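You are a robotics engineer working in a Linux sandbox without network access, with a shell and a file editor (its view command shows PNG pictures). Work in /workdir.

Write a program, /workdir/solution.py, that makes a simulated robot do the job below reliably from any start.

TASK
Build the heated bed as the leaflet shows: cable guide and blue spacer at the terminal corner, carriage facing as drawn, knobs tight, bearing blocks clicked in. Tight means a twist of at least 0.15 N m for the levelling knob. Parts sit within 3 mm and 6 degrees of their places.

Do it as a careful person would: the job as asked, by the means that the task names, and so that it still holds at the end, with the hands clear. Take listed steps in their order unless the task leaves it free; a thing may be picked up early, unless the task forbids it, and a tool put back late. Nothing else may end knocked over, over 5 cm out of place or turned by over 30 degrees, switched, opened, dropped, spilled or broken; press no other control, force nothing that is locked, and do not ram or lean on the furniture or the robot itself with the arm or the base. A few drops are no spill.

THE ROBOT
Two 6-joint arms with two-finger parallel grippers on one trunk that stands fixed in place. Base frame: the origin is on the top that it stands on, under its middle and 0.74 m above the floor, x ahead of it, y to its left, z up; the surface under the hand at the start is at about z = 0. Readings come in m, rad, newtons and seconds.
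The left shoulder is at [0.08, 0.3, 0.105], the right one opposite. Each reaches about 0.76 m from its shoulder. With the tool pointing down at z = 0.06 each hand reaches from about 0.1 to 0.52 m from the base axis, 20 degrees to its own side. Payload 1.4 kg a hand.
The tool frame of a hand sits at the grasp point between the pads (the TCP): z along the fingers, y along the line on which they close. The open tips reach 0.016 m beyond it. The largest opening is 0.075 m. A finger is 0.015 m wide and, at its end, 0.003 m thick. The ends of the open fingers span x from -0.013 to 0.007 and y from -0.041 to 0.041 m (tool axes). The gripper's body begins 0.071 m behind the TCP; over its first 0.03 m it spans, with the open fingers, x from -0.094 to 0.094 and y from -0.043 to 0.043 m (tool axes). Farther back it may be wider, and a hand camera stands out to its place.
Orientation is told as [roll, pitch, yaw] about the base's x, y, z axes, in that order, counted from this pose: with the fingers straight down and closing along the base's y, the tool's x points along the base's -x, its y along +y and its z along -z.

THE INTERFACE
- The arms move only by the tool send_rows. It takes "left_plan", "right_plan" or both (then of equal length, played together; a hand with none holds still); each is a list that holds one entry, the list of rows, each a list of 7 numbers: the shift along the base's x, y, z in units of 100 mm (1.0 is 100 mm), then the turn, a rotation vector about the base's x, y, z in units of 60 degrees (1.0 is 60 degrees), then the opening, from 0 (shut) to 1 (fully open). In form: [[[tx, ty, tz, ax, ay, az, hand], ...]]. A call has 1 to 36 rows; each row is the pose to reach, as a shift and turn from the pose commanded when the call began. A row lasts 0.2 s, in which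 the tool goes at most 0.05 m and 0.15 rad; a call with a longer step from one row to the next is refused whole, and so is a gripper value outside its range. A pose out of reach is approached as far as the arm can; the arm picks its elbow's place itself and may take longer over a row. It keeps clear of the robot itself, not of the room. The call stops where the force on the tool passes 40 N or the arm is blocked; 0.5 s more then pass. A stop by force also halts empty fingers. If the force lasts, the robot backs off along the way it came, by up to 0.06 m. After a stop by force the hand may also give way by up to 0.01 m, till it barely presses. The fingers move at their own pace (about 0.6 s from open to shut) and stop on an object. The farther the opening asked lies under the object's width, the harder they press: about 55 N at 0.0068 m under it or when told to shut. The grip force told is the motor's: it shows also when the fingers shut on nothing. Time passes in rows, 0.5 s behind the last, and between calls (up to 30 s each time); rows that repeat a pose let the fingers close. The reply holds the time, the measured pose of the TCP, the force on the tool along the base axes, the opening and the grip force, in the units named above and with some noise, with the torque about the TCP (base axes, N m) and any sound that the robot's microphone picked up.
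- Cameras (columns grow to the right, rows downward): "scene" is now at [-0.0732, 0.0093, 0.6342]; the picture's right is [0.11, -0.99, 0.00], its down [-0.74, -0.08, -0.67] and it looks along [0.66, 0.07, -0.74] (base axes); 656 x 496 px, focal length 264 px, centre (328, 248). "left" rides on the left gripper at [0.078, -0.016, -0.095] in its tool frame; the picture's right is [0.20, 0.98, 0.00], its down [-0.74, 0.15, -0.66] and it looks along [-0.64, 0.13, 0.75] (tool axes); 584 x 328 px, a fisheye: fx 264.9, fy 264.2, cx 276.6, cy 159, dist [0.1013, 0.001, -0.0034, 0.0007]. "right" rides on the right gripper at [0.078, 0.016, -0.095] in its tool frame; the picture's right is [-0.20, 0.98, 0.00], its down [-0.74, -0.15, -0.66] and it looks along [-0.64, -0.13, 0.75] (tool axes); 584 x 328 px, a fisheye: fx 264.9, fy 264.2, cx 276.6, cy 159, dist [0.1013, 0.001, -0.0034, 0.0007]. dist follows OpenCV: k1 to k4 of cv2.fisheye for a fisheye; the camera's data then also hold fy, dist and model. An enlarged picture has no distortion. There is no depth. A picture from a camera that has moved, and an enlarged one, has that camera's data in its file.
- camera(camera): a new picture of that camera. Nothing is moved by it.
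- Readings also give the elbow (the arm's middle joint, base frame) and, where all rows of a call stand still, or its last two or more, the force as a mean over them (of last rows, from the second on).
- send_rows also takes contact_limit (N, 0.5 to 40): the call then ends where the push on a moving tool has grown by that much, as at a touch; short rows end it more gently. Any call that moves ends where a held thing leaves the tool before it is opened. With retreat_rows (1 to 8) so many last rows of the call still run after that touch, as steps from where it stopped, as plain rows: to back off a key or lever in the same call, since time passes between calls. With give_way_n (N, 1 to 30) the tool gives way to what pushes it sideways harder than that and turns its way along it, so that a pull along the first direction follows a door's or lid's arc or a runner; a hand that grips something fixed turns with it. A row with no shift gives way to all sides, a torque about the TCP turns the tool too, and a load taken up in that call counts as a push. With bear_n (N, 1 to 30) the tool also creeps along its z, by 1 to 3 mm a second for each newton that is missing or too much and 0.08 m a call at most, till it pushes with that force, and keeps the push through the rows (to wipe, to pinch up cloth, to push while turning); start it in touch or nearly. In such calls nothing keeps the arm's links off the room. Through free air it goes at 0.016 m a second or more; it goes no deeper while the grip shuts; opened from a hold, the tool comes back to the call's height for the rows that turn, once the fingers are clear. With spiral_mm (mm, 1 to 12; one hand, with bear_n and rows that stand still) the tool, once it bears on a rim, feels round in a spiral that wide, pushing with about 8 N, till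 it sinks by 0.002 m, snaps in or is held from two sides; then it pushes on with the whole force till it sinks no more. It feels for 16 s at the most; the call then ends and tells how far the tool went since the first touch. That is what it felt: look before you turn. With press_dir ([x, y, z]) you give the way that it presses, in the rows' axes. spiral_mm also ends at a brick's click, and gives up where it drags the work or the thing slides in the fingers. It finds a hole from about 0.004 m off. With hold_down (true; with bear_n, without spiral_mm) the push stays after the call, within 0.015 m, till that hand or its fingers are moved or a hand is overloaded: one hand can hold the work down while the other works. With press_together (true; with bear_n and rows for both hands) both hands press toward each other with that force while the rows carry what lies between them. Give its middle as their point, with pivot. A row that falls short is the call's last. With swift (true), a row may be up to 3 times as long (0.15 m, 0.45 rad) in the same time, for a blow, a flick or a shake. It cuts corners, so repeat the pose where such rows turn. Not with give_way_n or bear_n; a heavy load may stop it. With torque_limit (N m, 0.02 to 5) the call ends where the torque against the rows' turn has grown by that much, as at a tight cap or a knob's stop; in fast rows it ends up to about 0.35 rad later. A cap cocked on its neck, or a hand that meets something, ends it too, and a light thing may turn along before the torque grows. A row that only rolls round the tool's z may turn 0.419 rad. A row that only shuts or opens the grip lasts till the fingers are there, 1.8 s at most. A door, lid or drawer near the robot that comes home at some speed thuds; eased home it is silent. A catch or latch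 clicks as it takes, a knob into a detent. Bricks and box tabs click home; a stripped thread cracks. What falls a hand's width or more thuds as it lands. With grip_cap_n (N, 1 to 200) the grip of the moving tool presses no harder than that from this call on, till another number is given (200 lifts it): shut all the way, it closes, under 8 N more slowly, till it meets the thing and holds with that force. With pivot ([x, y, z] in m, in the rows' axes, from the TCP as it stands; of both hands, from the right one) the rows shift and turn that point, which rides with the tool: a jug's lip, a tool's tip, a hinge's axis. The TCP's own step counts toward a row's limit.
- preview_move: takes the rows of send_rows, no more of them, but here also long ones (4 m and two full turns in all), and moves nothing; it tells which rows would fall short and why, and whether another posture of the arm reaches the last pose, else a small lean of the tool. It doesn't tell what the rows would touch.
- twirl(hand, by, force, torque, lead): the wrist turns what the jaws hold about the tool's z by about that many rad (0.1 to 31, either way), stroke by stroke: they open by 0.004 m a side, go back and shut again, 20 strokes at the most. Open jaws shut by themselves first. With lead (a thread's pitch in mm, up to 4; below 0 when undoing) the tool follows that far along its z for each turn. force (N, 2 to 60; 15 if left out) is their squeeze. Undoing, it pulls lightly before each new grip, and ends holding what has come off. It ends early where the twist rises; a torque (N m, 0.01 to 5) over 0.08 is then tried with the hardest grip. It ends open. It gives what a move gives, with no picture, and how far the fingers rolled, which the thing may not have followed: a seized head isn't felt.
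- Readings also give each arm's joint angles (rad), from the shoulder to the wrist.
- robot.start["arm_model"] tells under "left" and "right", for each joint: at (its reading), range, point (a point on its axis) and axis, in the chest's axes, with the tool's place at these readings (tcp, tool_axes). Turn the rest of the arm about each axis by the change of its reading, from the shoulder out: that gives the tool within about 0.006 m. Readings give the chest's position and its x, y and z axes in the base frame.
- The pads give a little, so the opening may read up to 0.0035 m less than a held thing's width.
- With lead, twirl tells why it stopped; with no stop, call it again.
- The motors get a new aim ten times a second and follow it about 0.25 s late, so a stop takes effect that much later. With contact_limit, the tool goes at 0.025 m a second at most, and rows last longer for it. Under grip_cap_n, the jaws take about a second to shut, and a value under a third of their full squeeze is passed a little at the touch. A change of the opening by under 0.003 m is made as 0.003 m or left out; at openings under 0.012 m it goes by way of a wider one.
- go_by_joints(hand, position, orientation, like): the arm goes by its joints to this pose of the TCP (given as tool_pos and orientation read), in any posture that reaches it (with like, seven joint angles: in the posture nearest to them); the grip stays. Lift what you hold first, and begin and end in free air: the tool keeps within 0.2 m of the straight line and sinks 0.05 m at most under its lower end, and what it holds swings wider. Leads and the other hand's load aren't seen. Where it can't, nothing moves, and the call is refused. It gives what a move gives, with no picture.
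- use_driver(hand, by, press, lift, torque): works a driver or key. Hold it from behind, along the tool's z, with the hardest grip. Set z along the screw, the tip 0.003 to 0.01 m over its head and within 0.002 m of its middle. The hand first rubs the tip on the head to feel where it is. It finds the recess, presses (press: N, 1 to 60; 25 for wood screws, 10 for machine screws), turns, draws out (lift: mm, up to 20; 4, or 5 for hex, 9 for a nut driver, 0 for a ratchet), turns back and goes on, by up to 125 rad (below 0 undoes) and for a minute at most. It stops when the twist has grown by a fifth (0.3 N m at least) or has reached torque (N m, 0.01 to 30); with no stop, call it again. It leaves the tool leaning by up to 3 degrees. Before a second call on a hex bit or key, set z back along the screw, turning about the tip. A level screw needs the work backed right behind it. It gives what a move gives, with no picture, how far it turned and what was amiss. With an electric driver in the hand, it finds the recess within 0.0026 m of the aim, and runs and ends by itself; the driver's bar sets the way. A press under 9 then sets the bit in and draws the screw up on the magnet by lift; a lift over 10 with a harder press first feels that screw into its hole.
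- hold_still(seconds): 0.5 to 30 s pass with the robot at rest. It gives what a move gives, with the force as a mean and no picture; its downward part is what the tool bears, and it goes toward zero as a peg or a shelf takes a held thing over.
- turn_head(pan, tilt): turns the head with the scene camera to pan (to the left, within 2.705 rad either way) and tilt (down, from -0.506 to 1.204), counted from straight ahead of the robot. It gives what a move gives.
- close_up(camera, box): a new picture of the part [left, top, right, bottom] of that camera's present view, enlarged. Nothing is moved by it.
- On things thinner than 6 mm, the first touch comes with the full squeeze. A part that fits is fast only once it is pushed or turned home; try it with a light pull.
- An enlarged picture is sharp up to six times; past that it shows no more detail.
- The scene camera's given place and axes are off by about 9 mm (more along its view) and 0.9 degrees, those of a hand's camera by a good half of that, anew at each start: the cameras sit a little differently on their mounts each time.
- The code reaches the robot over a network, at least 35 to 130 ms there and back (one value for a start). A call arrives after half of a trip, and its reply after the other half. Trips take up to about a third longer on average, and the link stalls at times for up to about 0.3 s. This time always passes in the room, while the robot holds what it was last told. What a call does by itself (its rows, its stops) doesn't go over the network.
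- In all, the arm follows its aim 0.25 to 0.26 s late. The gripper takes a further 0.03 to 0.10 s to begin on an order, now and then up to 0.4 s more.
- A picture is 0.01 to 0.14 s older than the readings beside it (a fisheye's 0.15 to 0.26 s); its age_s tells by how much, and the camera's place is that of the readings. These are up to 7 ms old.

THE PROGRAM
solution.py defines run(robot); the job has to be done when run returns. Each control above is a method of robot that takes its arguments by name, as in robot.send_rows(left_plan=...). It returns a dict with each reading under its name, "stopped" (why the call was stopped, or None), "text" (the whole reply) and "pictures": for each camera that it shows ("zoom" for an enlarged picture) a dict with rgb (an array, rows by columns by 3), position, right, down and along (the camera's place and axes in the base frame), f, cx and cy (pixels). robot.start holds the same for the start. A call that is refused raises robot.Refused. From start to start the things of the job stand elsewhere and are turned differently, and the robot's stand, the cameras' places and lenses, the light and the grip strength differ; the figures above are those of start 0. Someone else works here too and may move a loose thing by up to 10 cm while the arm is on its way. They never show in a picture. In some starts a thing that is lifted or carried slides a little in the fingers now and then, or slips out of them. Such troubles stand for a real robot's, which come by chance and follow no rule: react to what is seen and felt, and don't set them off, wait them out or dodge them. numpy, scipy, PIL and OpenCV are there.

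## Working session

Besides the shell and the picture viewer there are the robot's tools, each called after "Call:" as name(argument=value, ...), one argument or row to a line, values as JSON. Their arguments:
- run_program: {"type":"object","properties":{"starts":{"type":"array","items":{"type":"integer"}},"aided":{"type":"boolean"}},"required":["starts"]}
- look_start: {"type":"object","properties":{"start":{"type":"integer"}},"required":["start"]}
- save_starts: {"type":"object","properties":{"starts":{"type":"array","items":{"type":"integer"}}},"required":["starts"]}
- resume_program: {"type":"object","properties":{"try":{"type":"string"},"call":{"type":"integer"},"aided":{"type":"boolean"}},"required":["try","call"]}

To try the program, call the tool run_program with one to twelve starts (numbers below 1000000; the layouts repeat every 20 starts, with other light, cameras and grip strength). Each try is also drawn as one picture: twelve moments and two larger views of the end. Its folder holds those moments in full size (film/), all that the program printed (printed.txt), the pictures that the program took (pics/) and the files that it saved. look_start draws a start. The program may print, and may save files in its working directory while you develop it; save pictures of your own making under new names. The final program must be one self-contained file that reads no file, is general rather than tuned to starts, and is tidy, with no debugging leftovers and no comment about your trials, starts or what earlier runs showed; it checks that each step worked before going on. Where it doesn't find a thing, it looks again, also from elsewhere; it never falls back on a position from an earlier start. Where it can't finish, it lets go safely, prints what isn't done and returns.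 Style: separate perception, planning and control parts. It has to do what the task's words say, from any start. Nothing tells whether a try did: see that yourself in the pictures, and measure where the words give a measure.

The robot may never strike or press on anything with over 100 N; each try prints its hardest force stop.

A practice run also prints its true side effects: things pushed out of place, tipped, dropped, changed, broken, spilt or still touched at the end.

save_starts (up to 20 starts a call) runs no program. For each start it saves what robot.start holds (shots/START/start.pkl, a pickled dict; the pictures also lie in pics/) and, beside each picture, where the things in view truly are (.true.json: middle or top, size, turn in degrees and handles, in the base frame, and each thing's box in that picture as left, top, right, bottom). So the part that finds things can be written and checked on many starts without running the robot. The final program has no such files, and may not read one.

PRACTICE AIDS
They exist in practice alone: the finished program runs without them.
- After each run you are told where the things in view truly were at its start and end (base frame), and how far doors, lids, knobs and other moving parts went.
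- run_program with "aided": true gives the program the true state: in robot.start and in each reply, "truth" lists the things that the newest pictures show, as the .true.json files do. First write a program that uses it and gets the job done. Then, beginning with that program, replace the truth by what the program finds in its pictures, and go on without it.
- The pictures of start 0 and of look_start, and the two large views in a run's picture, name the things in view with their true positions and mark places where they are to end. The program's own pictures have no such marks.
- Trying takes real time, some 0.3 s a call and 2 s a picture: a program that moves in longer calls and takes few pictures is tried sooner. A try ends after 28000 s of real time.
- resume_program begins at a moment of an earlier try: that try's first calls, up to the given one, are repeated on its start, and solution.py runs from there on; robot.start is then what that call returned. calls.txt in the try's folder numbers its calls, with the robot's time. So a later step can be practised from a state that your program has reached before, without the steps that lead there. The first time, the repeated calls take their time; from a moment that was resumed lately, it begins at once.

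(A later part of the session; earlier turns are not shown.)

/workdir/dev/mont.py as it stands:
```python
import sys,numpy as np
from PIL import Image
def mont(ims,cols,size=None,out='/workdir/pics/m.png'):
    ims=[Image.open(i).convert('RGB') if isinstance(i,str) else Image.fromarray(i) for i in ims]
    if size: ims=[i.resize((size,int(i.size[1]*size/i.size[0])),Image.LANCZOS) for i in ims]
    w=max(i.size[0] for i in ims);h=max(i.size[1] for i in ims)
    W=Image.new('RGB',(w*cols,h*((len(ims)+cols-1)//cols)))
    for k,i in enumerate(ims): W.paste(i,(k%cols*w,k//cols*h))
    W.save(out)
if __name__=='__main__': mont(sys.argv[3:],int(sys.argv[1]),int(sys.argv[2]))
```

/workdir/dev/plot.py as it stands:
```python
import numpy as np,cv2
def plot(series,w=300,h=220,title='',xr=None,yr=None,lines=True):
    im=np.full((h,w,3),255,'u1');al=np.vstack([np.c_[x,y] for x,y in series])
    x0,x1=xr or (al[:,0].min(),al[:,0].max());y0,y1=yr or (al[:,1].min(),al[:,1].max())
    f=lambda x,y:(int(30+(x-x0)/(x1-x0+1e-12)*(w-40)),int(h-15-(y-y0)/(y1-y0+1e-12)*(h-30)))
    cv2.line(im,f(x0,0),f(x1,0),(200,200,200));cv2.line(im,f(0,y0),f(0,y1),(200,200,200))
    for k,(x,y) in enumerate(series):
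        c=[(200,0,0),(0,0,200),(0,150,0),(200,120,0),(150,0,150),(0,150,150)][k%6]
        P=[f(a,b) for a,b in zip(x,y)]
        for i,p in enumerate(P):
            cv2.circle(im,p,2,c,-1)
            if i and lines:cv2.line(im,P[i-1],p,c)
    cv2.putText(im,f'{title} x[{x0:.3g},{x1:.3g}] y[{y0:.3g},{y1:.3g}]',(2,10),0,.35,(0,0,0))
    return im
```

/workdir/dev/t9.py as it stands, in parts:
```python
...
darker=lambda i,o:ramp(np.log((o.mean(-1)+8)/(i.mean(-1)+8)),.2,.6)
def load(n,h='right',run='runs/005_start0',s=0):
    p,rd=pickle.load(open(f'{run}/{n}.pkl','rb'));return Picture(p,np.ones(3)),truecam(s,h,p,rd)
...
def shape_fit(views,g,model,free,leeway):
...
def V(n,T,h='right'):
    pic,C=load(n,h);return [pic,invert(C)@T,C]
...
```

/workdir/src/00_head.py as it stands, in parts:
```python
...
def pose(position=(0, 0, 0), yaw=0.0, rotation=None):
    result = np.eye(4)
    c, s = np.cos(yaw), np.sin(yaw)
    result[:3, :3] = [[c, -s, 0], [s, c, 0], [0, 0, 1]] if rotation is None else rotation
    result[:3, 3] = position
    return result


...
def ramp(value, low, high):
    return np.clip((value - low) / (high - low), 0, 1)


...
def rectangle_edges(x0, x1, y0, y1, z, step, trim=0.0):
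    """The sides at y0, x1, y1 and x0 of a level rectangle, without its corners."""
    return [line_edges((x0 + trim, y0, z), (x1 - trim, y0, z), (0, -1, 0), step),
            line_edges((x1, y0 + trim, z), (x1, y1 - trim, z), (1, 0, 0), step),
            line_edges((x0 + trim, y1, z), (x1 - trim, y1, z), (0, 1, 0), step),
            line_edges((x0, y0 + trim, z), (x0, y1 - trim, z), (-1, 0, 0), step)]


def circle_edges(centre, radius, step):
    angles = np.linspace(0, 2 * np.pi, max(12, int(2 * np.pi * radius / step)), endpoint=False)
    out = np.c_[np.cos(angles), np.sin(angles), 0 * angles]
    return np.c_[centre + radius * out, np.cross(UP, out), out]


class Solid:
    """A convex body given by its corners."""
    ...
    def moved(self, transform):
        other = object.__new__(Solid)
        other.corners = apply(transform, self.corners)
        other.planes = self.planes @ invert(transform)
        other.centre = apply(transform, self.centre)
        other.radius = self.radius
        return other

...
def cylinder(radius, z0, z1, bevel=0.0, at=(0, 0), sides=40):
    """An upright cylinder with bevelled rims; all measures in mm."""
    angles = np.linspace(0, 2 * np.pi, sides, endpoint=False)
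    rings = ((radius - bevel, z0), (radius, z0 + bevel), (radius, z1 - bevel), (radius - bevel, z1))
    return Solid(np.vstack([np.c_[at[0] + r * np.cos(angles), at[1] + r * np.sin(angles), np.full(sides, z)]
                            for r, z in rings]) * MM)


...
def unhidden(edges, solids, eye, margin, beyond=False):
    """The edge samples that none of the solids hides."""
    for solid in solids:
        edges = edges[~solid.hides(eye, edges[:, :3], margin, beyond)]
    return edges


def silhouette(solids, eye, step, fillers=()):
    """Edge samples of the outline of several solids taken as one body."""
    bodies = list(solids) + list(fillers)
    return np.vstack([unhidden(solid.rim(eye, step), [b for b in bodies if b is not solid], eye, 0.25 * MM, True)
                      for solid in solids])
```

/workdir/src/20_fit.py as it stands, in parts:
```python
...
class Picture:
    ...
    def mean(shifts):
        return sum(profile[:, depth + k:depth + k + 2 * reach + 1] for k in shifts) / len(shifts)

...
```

View /workdir/start0/pics/000_scene.png

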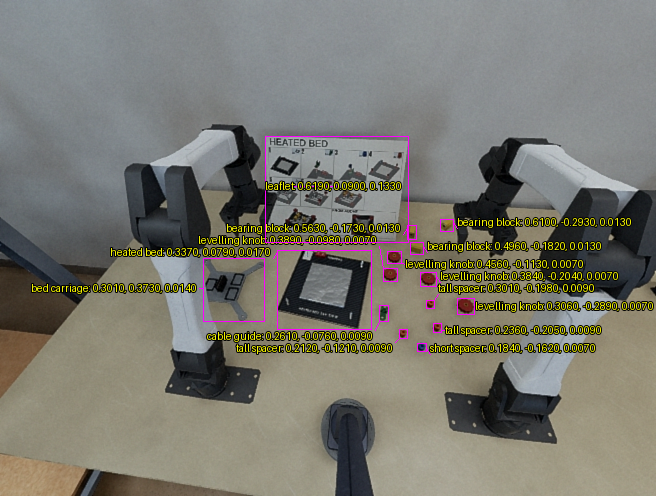

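```bash
cd /workdir && cat shots/0/pics/000_scene.true.json | head -c 5000; ls runs/005_start0 runs/010_start4 runs/005_start0/pics | head -120
```

```text
{"time_s": 0.0, "things": [{"name": "heated bed", "centre": [0.337, 0.079, 0.017], "size": [0.22, 0.22, 0.034], "yaw": -98.0, "tilt": 0, "foot_top_z": [0.0, 0.034], "box": [277, 250, 371, 329]}, {"name": "cable guide", "centre": [0.261, -0.076, 0.009], "size": [0.018, 0.035, 0.017], "yaw": -102.0, "tilt": 0, "foot_top_z": [0.0, 0.017], "box": [379, 305, 388, 321]}, {"name": "short spacer", "centre": [0.184, -0.162, 0.007], "size": [0.016, 0.015, 0.014], "yaw": -26.0, "tilt": 0, "foot_top_z": [0.0, 0.014], "box": [417, 343, 426, 351]}, {"name": "tall spacer", "centre": [0.236, -0.205, 0.009], "size": [0.016, 0.015, 0.018], "yaw": 34.0, "tilt": 0, "foot_top_z": [0.0, 0.018], "box": [433, 323, 441, 332]}, {"name": "tall spacer", "centre": [0.212, -0.121, 0.009], "size": [0.016, 0.015, 0.018], "yaw": -67.0, "tilt": 0, "foot_top_z": [0.0, 0.018], "box": [399, 329, 407, 338]}, {"name": "tall spacer", "centre": [0.301, -0.198, 0.009], "size": [0.016, 0.015, 0.018], "yaw": 10.0, "tilt": 0, "foot_top_z": [0.0, 0.018], "box": [426, 300, 434, 308]}, {"name": "bed carriage", "centre": [0.301, 0.373, 0.014], "size": [0.194, 0.194, 0.028], "yaw": 91.0, "tilt": 0, "foot_top_z": [0.0, 0.028], "box": [203, 258, 264, 321]}, {"name": "levelling knob", "centre": [0.306, -0.289, 0.007], "size": [0.04, 0.04, 0.013], "yaw": -72.0, "tilt": 0, "foot_top_z": [0.0, 0.013], "box": [457, 298, 474, 314]}, {"name": "levelling knob", "centre": [0.456, -0.113, 0.007], "size": [0.04, 0.04, 0.013], "yaw": -100.0, "tilt": 0, "foot_top_z": [0.0, 0.013], "box": [387, 251, 401, 263]}, {"name": "levelling knob", "centre": [0.389, -0.098, 0.007], "size": [0.04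, 0.04, 0.013], "yaw": -151.0, "tilt": 0, "foot_top_z": [0.0, 0.013], "box": [383, 268, 397, 281]}, {"name": "levelling knob", "centre": [0.384, -0.204, 0.007], "size": [0.04, 0.04, 0.013], "yaw": 29.0, "tilt": 0, "foot_top_z": [0.0, 0.013], "box": [420, 272, 436, 286]}, {"name": "bearing block", "centre": [0.496, -0.182, 0.013], "size": [0.022, 0.032, 0.026], "yaw": 165.0, "tilt": 0, "foot_top_z": [0.0, 0.026], "box": [410, 242, 423, 254]}, {"name": "bearing block", "centre": [0.563, -0.173, 0.013], "size": [0.022, 0.032, 0.026], "yaw": 79.0, "tilt": 0, "foot_top_z": [0.0, 0.026], "box": [407, 225, 416, 239]}, {"name": "bearing block", "centre": [0.61, -0.293, 0.013], "size": [0.022, 0.032, 0.026], "yaw": 43.0, "tilt": 0, "foot_top_z": [0.0, 0.026], "box": [440, 219, 453, 231]}, {"name": "leaflet", "centre": [0.619, 0.09, 0.133], "size": [0.42, 0.193, 0.265], "yaw": -90.0, "tilt": 0, "foot_top_z": [0.0, 0.265], "box": [265, 136, 408, 242]}]}runs/005_start0:
block_w.pkl
block_w.png
block_z.pkl
block_z.png
calls.txt
car2_w.pkl
car2_w.png
car2_z.pkl
car2_z.png
car_w.pkl
car_w.png
car_z.pkl
car_z.png
film
film.png
guide2_w.pkl
guide2_w.png
guide2_z.pkl
guide2_z.png
guide_w.pkl
guide_w.png
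guide_z.pkl
guide_z.png
knob_w.pkl
knob_w.png
knob_z.pkl
knob_z.png
pics
printed.txt
s0.pkl
s0.png
s1.pkl
s1.png
solution.py
spacer_w.pkl
spacer_w.png
spacer_z.pkl
spacer_z.png
stud_w.pkl
stud_w.png
stud_z.pkl
stud_z.png
term_w.pkl
term_w.png
term_z.pkl
term_z.png

runs/005_start0/pics:
000_left.json
000_left.png
000_right.json
000_right.png
000_scene.json
000_scene.png
005_zoom.json
005_zoom.png
006_zoom.json
006_zoom.png
010_zoom.json
010_zoom.png
011_zoom.json
011_zoom.png
016_zoom.json
016_zoom.png
017_zoom.json
017_zoom.png
022_zoom.json
022_zoom.png
023_zoom.json
023_zoom.png
028_zoom.json
028_zoom.png
029_zoom.json
029_zoom.png
034_zoom.json
034_zoom.png
035_zoom.json
035_zoom.png
041_zoom.json
041_zoom.png
042_zoom.json
042_zoom.png
047_zoom.json
047_zoom.png
048_zoom.json
048_zoom.png
053_zoom.json
053_zoom.png
054_zoom.json
054_zoom.png
057_zoom.json
057_zoom.png
058_zoom.json
058_zoom.png

runs/010_start4:
calls.txt
film
film.png
l.pkl
l.png
mid.pkl
mid.png
pics
printed.txt
r.pkl
r.png
solution.py
z.pkl
z.png
```

```bash
cd /workdir && python3 dev/mont.py 2 584 runs/005_start0/car_w.png runs/005_start0/car_z.png runs/005_start0/car2_w.png runs/005_start0/car2_z.png; ls runs/002_start0 runs/003_start0 runs/006_start0 runs/007_start0 pics
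```

```text
pics:
all0.png
all1.png
all2.png
all3.png
all4.png
m.png

runs/002_start0:
calls.txt
film
film.png
pics
printed.txt
solution.py
z0.png
z1.png
z2.png
z3.png
z4.png
z5.png
z6.png
z7.png
z8.png

runs/003_start0:
a0.pkl
a0.png
a1.pkl
a1.png
a2.pkl
a2.png
b0.pkl
b0.png
c0.pkl
c0.png
c1.pkl
c1.png
c2.pkl
c2.png
calls.txt
film
film.png
log.pkl
pics
printed.txt
solution.py

runs/006_start0:
calls.txt
film
film.png
log.pkl
pics
printed.txt
solution.py

runs/007_start0:
calls.txt
film
film.png
out.txt
pics
printed.txt
solution.py
```

View /workdir/pics/m.png

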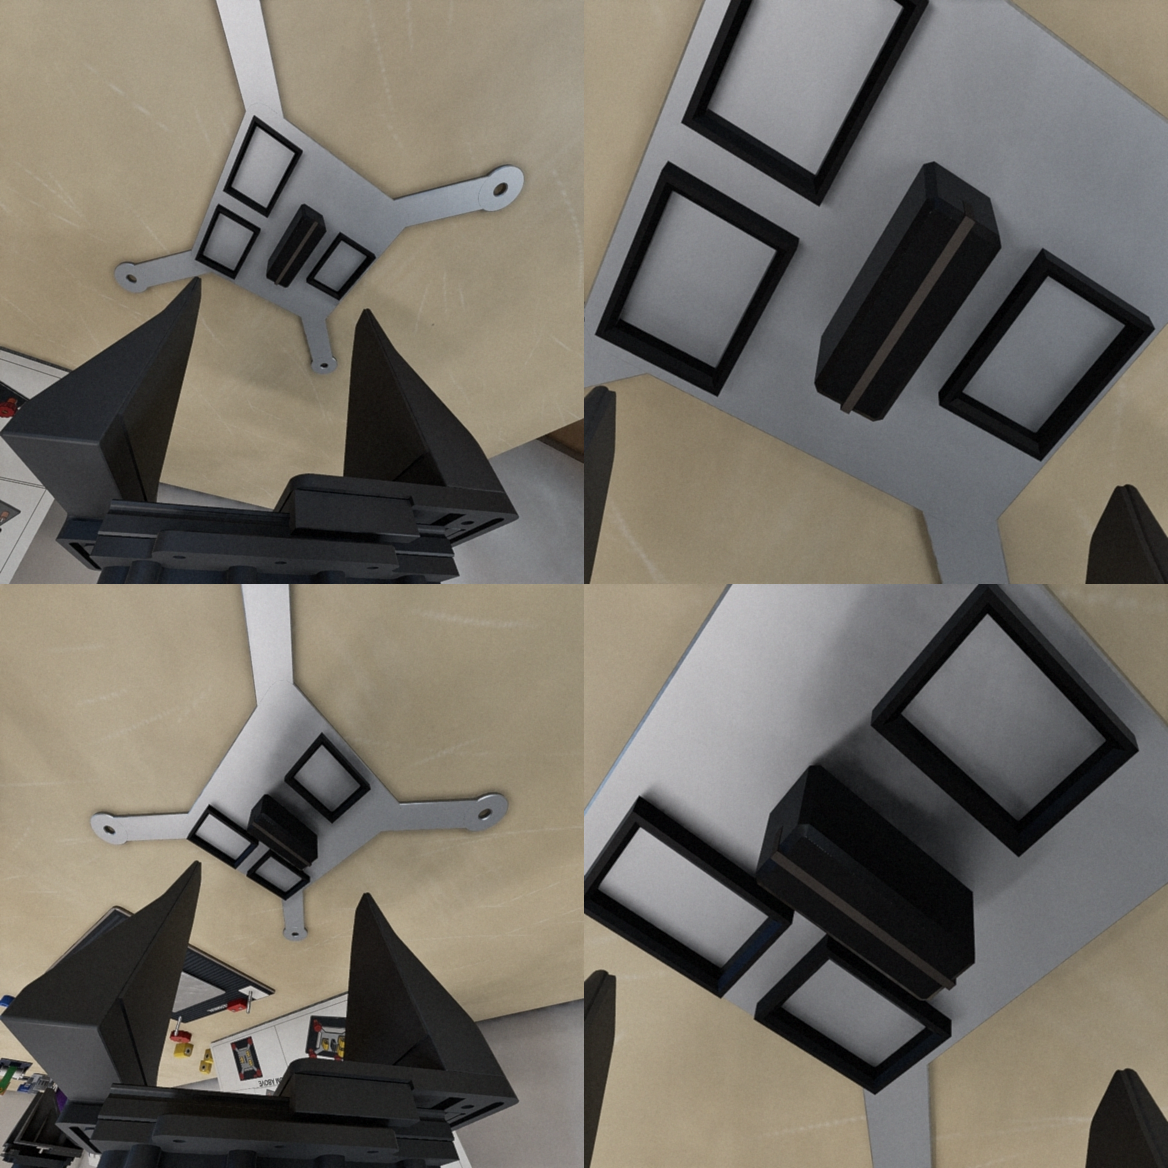

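```bash
cd /workdir && cat > dev/t10.py <<'EOF'
import sys;sys.path.insert(0,'dev')
from t9 import *
def sat(c): return (c[...,0]-c[...,2])/(c.max(-1)+4)
grey=lambda i,o:ramp(sat(o)-sat(i),.08,.18)*ramp(i.mean(-1),35,55)
def carriage(g,eye,st):
    plate=[box(-g['px'],g['px'],-g['py'],g['py'],0,g['t'])]
    for k in range(4):
        Y=pose(yaw=(45+90*k)*DEG)
        plate.append(box(50,120,-g['aw'],g['aw'],0,g['t']).moved(Y))
        plate.append(cylinder(g['dr'],0,g['t'],at=(85*2**.5,0)).moved(Y))
    clamp=box(-g['cw'],g['cw'],-g['cl'],g['cl'],-5,g['ch'],g['cb'])
    frames=[box(x-g['ox'],x+g['ox'],y-g['oy'],y+g['oy'],g['t'],g['t']+g['fh']) for x,y in((-g['x1'],g['y1']),(-g['x1'],-g['y1']),(g['x2'],0))]
    clamp=Solid(np.c_[clamp.corners[:,:2],np.maximum(clamp.corners[:,2],g['t']*MM)])
    out=[(unhidden(silhouette(plate,eye,st*2),frames+[clamp],eye,.3*MM),grey,1),(silhouette(frames+[clamp],eye,st),darker,1)]
    inner=[]
    for x,y in((-g['x1'],g['y1']),(-g['x1'],-g['y1']),(g['x2'],0)):
        for z in(g['t'],g['t']+g['fh']):
            ix,iy=(g['ix'],g['iy']) if z==g['t'] else (g['ix']+g['ld'],g['iy']+g['ld'])
            for e in rectangle_edges((x-ix)*MM,(x+ix)*MM,(y-iy)*MM,(y+iy)*MM,z*MM,st,.004):
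                facing=(eye-e[0,:3])@e[0,6:9]<0
                if facing==(z==g['t']): inner.append(e*[1,1,1,1,1,1,-1,-1,-1])
    out.append((unhidden(np.vstack(inner),[clamp],eye,.5*MM),darker,1))
    holes=np.vstack([circle_edges(np.array([x*85,y*85,g['t']])*MM,g['hr']*MM,st) for x in(-1,1) for y in(-1,1)])
    out.append((holes,lambda i,o:np.maximum(darker(i,o),grey(o,i)),1))
    return out
if __name__=='__main__':
    T=pose([.301,.373,0],91*DEG)
    g=dict(px=55,py=50,t=3,aw=8,dr=12,cw=7,cl=22,ch=28,cb=1.5,ox=14.3,oy=19.3,fh=5,x1=37,y1=24,x2=37,ix=11.3,iy=16.3,ld=0,hr=3)
    views=[V(n,T,'left') for n in('car_w','car_z','car2_w','car2_z')]
    ims=shape_fit(views,g,carriage,[k for k in g if k not in('ch','t')],[.004,.004,.003,.01,.01,.03])
    mont(ims,2)
EOF
time python3 dev/t10.py
```

```text
med 0.11 sup 0.83 {'px': 54.42, 'py': 49.5, 'aw': 8.56, 'dr': 11.34, 'cw': 7.55, 'cl': 21.65, 'cb': 0.59, 'ox': 14.29, 'oy': 19.26, 'fh': 5.87, 'x1': 35.85, 'y1': 23.94, 'x2': 36.09, 'ix': 11.41, 'iy': 16.29, 'ld': 0.44, 'hr': 3.34} [np.float64(1.8), np.float64(2.0), np.float64(1.2), np.float64(1.6)]
real	3m21.240s
user	3m22.365s
sys	0m0.433s
```

View /workdir/pics/m.png

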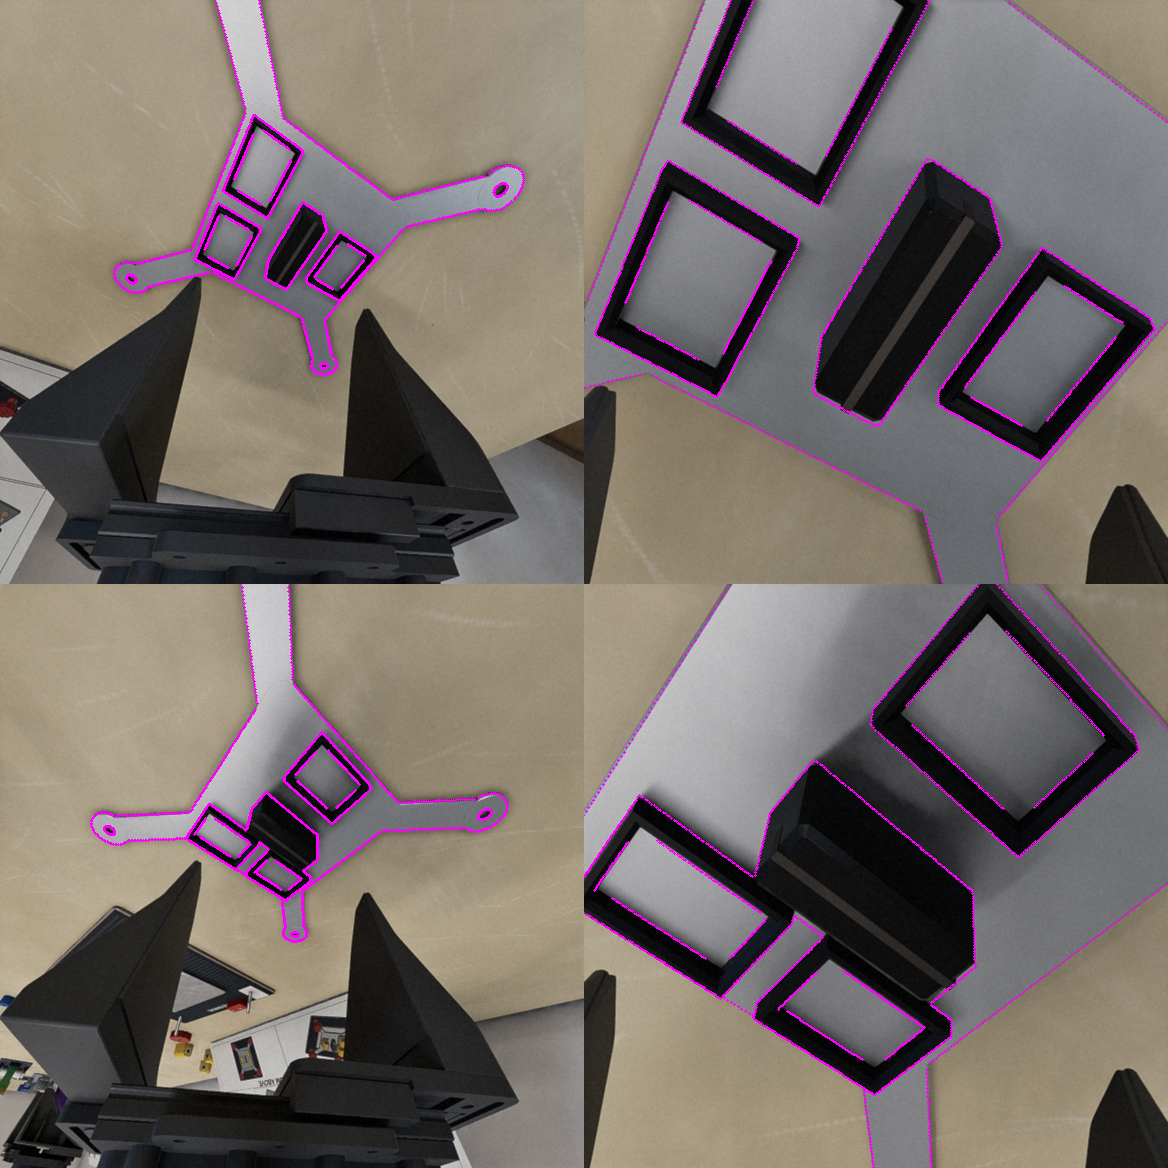

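```bash
cd /workdir
cat dev/t5.py dev/t7.py; python3 -c "
import pickle,numpy as np
np.set_printoptions(precision=4,suppress=True)
s=pickle.load(open('shots/0/start.pkl','rb'))
print(s.keys())
for k,v in s['arm_model']['right'].items(): print(k,np.array(v))
print({k:v for k,v in s.items() if k not in('pictures','arm_model','text')})
print({k:v for k,v in s['pictures']['right'].items() if k!='rgb'})
"; python3 dev/mont.py 2 656 runs/010_start4/mid.png runs/010_start4/z.png runs/010_start12/mid.png runs/010_start12/r.png
```

```text
import sys;sys.path.insert(0,'dev')
from t1 import *
from ortho import ortho
from plot import plot
Ts=pickle.load(open('dev/fit1.pkl','rb'));acc=[];i=0
for run in('runs/004_start0','runs/004_start1'):
    for h in('right','left'):
        for k in range(24):
            p=pickle.load(open(f'{run}/{h}{k:02d}.pkl','rb'))[0];T=Ts[i];i+=1
            o=ortho(p,T,4,-112,112,-112,112,.25,0).mean(-1)
            xs=np.arange(-112,112,.25);X,Y=np.meshgrid(xs,-xs);eye=inv(T)[:3,3]*1e3
            d=np.sqrt((X-eye[0])**2+(Y-eye[1])**2+eye[2]**2)
            acc.append(np.where((o>0)&(d<215),o,np.nan).astype('f2'))
import warnings;warnings.simplefilter('ignore')
M=np.vstack([np.nanmedian(np.stack([a[r:r+112] for a in acc]).astype('f4'),0) for r in range(0,896,112)]);np.save('dev/bedtex.npy',M)
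im=(255*(np.nan_to_num(M)/255)**.5).astype('u1');
col=np.nanmedian(np.c_[M[:,50:80],M[:,-80:-50]],1);y=-xs;ok=(abs(y)<100)&np.isfinite(col)&(y<65)
c=col-cv2.GaussianBlur(np.nan_to_num(col)[:,None],(1,81),12)[:,0]
per=np.arange(4,8,.001);F=[(c[ok]*np.exp(2j*np.pi*y[ok]/q)).sum() for q in per];b=np.argmax(np.abs(F));print('period',per[b],'bright centre',np.angle(F[b])/2/np.pi*per[b])
ph=(y[ok]-np.angle(F[b])/2/np.pi*per[b]+per[b]/2)%per[b]-per[b]/2
mont([np.dstack([im]*3),np.vstack([plot([(ph,c[ok])],450,440,'stripe',lines=False),plot([(y[-130:],np.nan_to_num(col[-130:]).clip(0,60))],450,440,'end')])],2)
import sys;sys.path.insert(0,'dev')
from cal0 import *
np.set_printoptions(precision=2,suppress=True,linewidth=170)
print([(k,v[1][12:]*1e3) for k,v in getcal().items()])
Ts=pickle.load(open('dev/fit1.pkl','rb'));i=0
for s,(run,c,yaw) in enumerate((('runs/004_start0',[.337,.079,0],-98),('runs/004_start1',[.351,.042,0],-91))):
    st=pickle.load(open(f'shots/{s}/start.pkl','rb'));B=Tm(c,np.radians(yaw))
    for h in('right','left'):
        A=Arm(st['arm_model'][h],np.array(st['chest position']));D=[]
        for k in range(24):
            p,rd=pickle.load(open(f'{run}/{h}{k:02d}.pkl','rb'))
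            D.append((np.array(rd[h+'_joint angles'])[[0,1,3,4,5,6]],Pic(p).T,B@inv(Ts[i])));i+=1
        FK=lambda q:(lambda a:Tm(a[0],R=a[1]))(A.fk(q))
        qm=np.mean([d[0] for d in D],0)
        for name,sd in(('joints',[.05]*6+[.005]*3+[.007]*3+[.0004]*3+[1e-4,1e-4,.004]+[1e-5]*6),('+base xyz',[.05]*6+[.005]*3+[.007]*3+[.02]*3+[1e-4,1e-4,.004]+[1e-5]*6),('+base6',[.05]*6+[.005]*3+[.007]*3+[.02]*3+[.03]*3+[1e-5]*6),('+gain',[.05]*6+[.005]*3+[.007]*3+[.0004]*3+[1e-4,1e-4,.004]+[.03]*6),('toolrot',[.05]*6+[.01]*3+[.07]*3+[.0004]*3+[1e-4,1e-4,.004]+[1e-5]*6)):
            sd=np.array(sd)
            def f(y):
                x=y*sd
                r=np.ravel([logo(inv(Tm(c)@expo(x[12:18])@inv(Tm(c))@FK(q+x[:6]+x[18:]*(q-qm))@inv(FK(q))@Tc@expo(x[6:12]))@C)*[1.5e3,1.5e3,1.5e3,300,300,300] for q,Tc,C in D])
                return np.r_[r/(1+(r/2)**2)**.25,y]
            o=least_squares(f,np.zeros(24));x=o.x*sd
            print(s,h,name,'cost %.0f'%o.cost,'dq',np.degrees(x[:6]),'mount',x[6:9]*1e3,np.degrees(x[9:12]),*((x[12:15]*1e3,np.degrees(x[15:18])) if 'base' in name else ()),x[18:] if 'gain' in name else '')
dict_keys(['stopped', 'text', 'time', 'left_tool_pos', 'left_orientation', 'left_contact_force', 'left_ft_torque', 'left_gripper_width', 'left_finger_force', 'left_joint angles', 'left_elbow', 'right_tool_pos', 'right_orientation', 'right_contact_force', 'right_ft_torque', 'right_gripper_width', 'right_finger_force', 'right_joint angles', 'right_elbow', 'chest position', 'chest axes', 'head pan, tilt', 'pictures', 'arm_model'])
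at [0.0086 0.469  0.     1.2519 1.4586 1.5605 0.0028]
range [[-2.5831  3.0194]
 [-1.5359  2.0595]
 [ 0.      0.    ]
 [ 0.0349  3.0543]
 [-1.5359  1.5359]
 [ 0.0349  3.1067]
 [-2.0595  2.0595]]
point [[ 0.06   -0.3    -0.0409]
 [ 0.08   -0.2998  0.    ]
 [ 0.08   -0.2998  0.    ]
 [ 0.1993 -0.2988  0.2355]
 [ 0.4505 -0.2967  0.2582]
 [ 0.4872 -0.2964  0.1828]
 [ 0.4464 -0.2964  0.149 ]]
axis [[ 0.      0.      1.    ]
 [-0.0085  1.      0.    ]
 [ 0.      0.      0.    ]
 [-0.0085  1.      0.    ]
 [-0.0085  1.      0.    ]
 [-0.9992 -0.0085  0.0379]
 [-0.038   0.0099 -0.9992]]
slides [False False False False False False False]
tcp [ 0.3974 -0.2953  0.0198]
tool_axes [[-0.9993 -0.0057  0.0379]
 [-0.0053  0.9999  0.0101]
 [-0.038   0.0099 -0.9992]]
{'stopped': None, 'time': 0.0, 'left_tool_pos': [0.3986, 0.2944, 0.1254], 'left_orientation': [-0.014, 0.007, 0.002], 'left_contact_force': [0.2, 0.1, 0.0], 'left_ft_torque': [-0.04, -0.02, 0.03], 'left_gripper_width': 0.075, 'left_finger_force': 0.0, 'left_joint angles': [0.009, 0.442, 0.0, 1.283, 1.424, 1.557, 0.01], 'left_elbow': [0.1928, 0.299, 0.3441], 'right_tool_pos': [0.3974, -0.2953, 0.1247], 'right_orientation': [0.011, 0.038, 0.005], 'right_contact_force': [1.2, -0.3, 0.6], 'right_ft_torque': [-0.01, 0.04, 0.0], 'right_gripper_width': 0.075, 'right_finger_force': 0.1, 'right_joint angles': [0.009, 0.469, 0.0, 1.251, 1.459, 1.56, 0.003], 'right_elbow': [0.199, -0.2989, 0.3411], 'chest position': [-0.0, 0.0001, 0.1048], 'chest axes': [[1.0, 0.0, 0.0], [0.0, 1.0, 0.0], [0.0, 0.0, 1.0]], 'head pan, tilt': [0.106, 0.84]}
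{'position': array([ 0.3235, -0.2809,  0.2232]), 'right': array([0.1971, 0.9804, 0.0018]), 'down': array([ 0.7627, -0.1545,  0.628 ]), 'along': array([ 0.6159, -0.1224, -0.7783]), 'f': 264.9, 'cx': 276.6, 'cy': 159.0, 'fy': 264.2, 'dist': array([ 0.1013,  0.001 , -0.0034,  0.0007]), 'model': 'fisheye', 'age_s': 0.232}
```

View /workdir/pics/m.png

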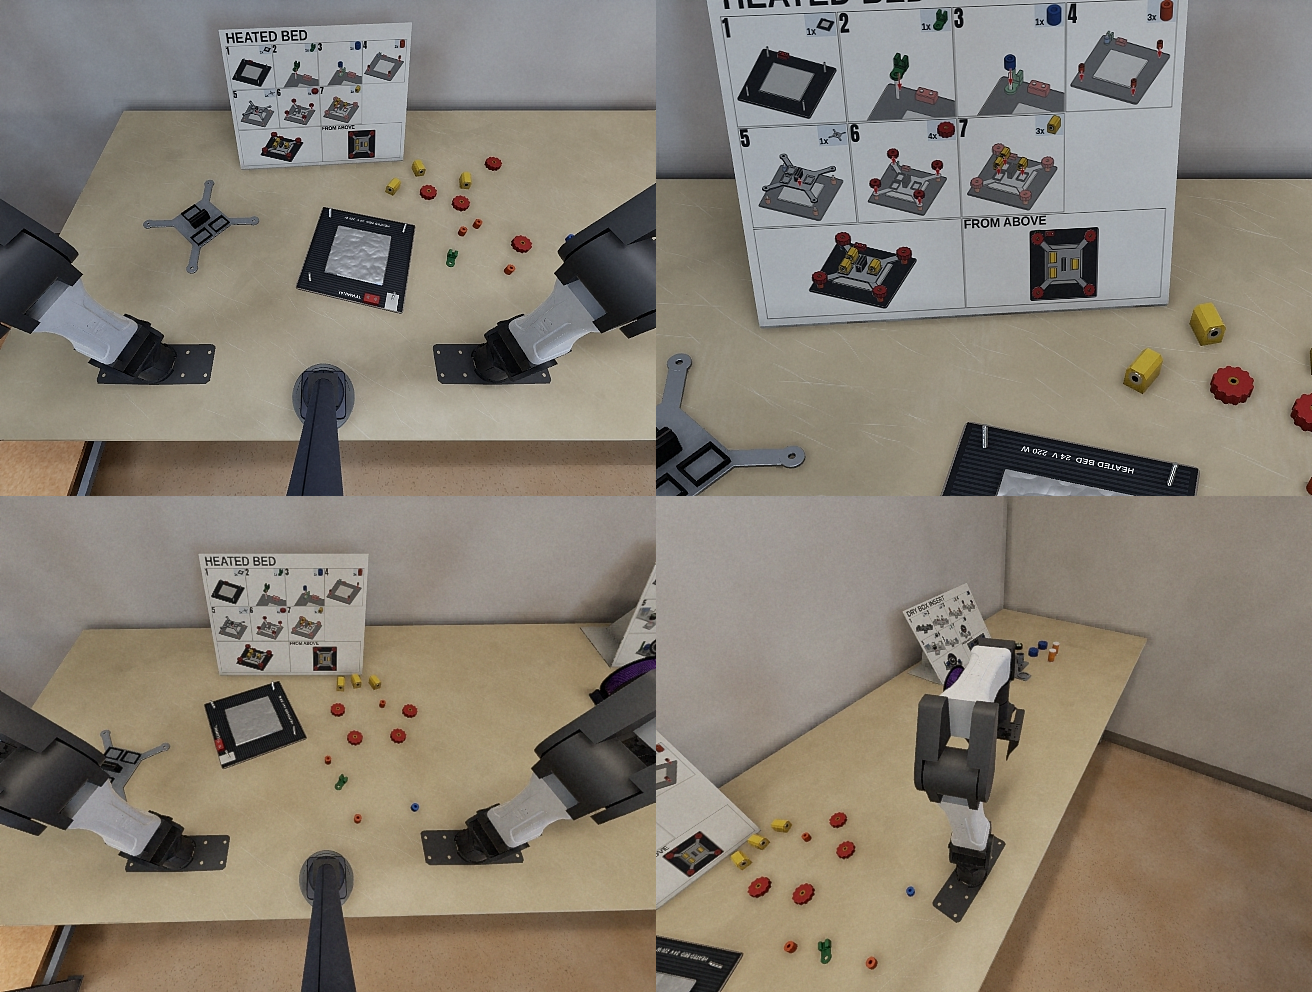

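```bash
cd /workdir && python3 -c "
import pickle,numpy as np
np.set_printoptions(precision=4,suppress=True)
for n in('005_start0/car_w','005_start0/car_z','005_start0/stud_w','005_start0/stud_z','010_start4/mid','010_start4/z'):
    p,r=pickle.load(open(f'runs/{n}.pkl','rb'));print(n,{k:v for k,v in p.items() if k!='rgb'})
"; grep -n "snap\|box" runs/005_start0/solution.py | tail -8; cat dev/t4.py; python3 dev/mont.py 2 584 runs/005_start0/stud_w.png runs/005_start0/stud_z.png runs/005_start0/term_w.png runs/005_start0/term_z.png
```

```text
005_start0/car_w {'position': array([0.2384, 0.3294, 0.183 ]), 'right': array([-0.5296,  0.8483,  0.0027]), 'down': array([0.6403, 0.3976, 0.6573]), 'along': array([ 0.5565,  0.3498, -0.7536]), 'f': 280.4, 'cx': 285.2, 'cy': 337.2, 'age_s': 0.213}
005_start0/car_z {'position': array([0.2384, 0.3294, 0.183 ]), 'right': array([-0.5296,  0.8483,  0.0027]), 'down': array([0.6403, 0.3976, 0.6573]), 'along': array([ 0.5564,  0.3498, -0.7537]), 'f': 864.5, 'cx': 290.3, 'cy': 573.8, 'age_s': 0.241}
005_start0/stud_w {'position': array([ 0.1793, -0.0498,  0.1455]), 'right': array([-0.6238,  0.7803,  0.0444]), 'down': array([0.5118, 0.3649, 0.7777]), 'along': array([ 0.5907,  0.5079, -0.627 ]), 'f': 280.4, 'cx': 285.2, 'cy': 337.2, 'age_s': 0.239}
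005_start0/stud_z {'position': array([ 0.1793, -0.0498,  0.1455]), 'right': array([-0.6238,  0.7803,  0.0444]), 'down': array([0.5118, 0.3649, 0.7777]), 'along': array([ 0.5907,  0.5079, -0.627 ]), 'f': 1176.6, 'cx': 289.7, 'cy': 659.5, 'age_s': 0.241}
010_start4/mid {'position': array([-0.0834, -0.0001,  0.621 ]), 'right': array([-0.0012, -1.    ,  0.    ]), 'down': array([-0.8412,  0.001 , -0.5407]), 'along': array([ 0.5407, -0.0007, -0.8412]), 'f': 334.9, 'cx': 328.0, 'cy': 248.0, 'age_s': 0.015}
010_start4/z {'position': array([-0.0834, -0.0001,  0.621 ]), 'right': array([-0.0012, -1.    ,  0.    ]), 'down': array([-0.8412,  0.001 , -0.5407]), 'along': array([ 0.5407, -0.0007, -0.8412]), 'f': 844.9, 'cx': 323.0, 'cy': 525.5, 'age_s': 0.037}
32:    p=r['pictures'][cam if box is None else 'zoom']
35:    if 0: print('snap',name,'real %.1f'%(time.time()-t),p['rgb'].shape,p['f'],p['cx'],p['cy'],p['along'])
37:def snap2(robot,hd,name,box):
38:    p=robot.close_up(camera=hd.h,box=[int(b) for b in box])
51:        snap2(robot,hd,name+'_w',[70,0,490,260])
52:        snap2(robot,hd,name+'_z',[277-half,82-half,277+half,82+half])
64:    snap(robot,'scene','s0',[270,240,380,335])
65:    snap(robot,'scene','s1',[180,240,290,335])
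import sys;sys.path.insert(0,'dev')
from t1 import *
res=pickle.load(open('dev/fit0.pkl','rb'));views=[]
for run in('runs/004_start0','runs/004_start1'):
    for h in('right','left'):
        m=fmask(run,h)
        for k in range(24): views.append([Pic(pickle.load(open(f'{run}/{h}{k:02d}.pkl','rb'))[0]),res[run,h,k],m])
s_br=lambda a,b:s_out(b,a)
def R(x0,x1,y0,y1,z,n,t):
    return [seg((x0+t,y0,z),(x1-t,y0,z),(0,-1,0),n),seg((x1,y0+t,z),(x1,y1-t,z),(1,0,0),n),seg((x0+t,y1,z),(x1-t,y1,z),(0,1,0),n),seg((x0,y0+t,z),(x0,y1-t,z),(-1,0,0),n)]
def model(g,eye):
    g={k:v/1e3 for k,v in g.items()};S=[]
    for nm,sc in(('o',s_out),('p',s_pad)):
        N=R(-g[nm+'n'],g[nm+'n'],-g[nm+'n'],g[nm+'n'],g[nm+'nz'],60,.004);F=R(-g[nm+'f'],g[nm+'f'],-g[nm+'f'],g[nm+'f'],g[nm+'fz'],60,.004)
        for a,b in zip(N,F):
            d=eye-a[0,:3];t=d@a[0,6:9]/d[2]
            S.append((a if t>0 else b,sc,1 if abs(t)>.15 else 0))
    w=R(g['wx0'],g['wx1'],g['wy0'],.108,g['onz'],12,.002);S+=[(w[i],s_br,1) for i in(0,1,3)]
    for x in(-1,1):
        for y in(-1,1): S.append((sides((x*g['s'],y*g['s']),g['r'],.008,.030,eye,14),s_br,1))
    return S
g0=dict(on=108,onz=4,of=108,ofz=4,pn=62,pnz=5,pf=62,pfz=7,wx0=-97.5,wx1=-72.5,wy0=73,s=85,r=2.4)
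for sub in(views[:48],views[48:],views): g=bundle(sub,g0,model,fix=('s','onz'))
pickle.dump([v[1] for v in views],open('dev/fit1.pkl','wb'))
```

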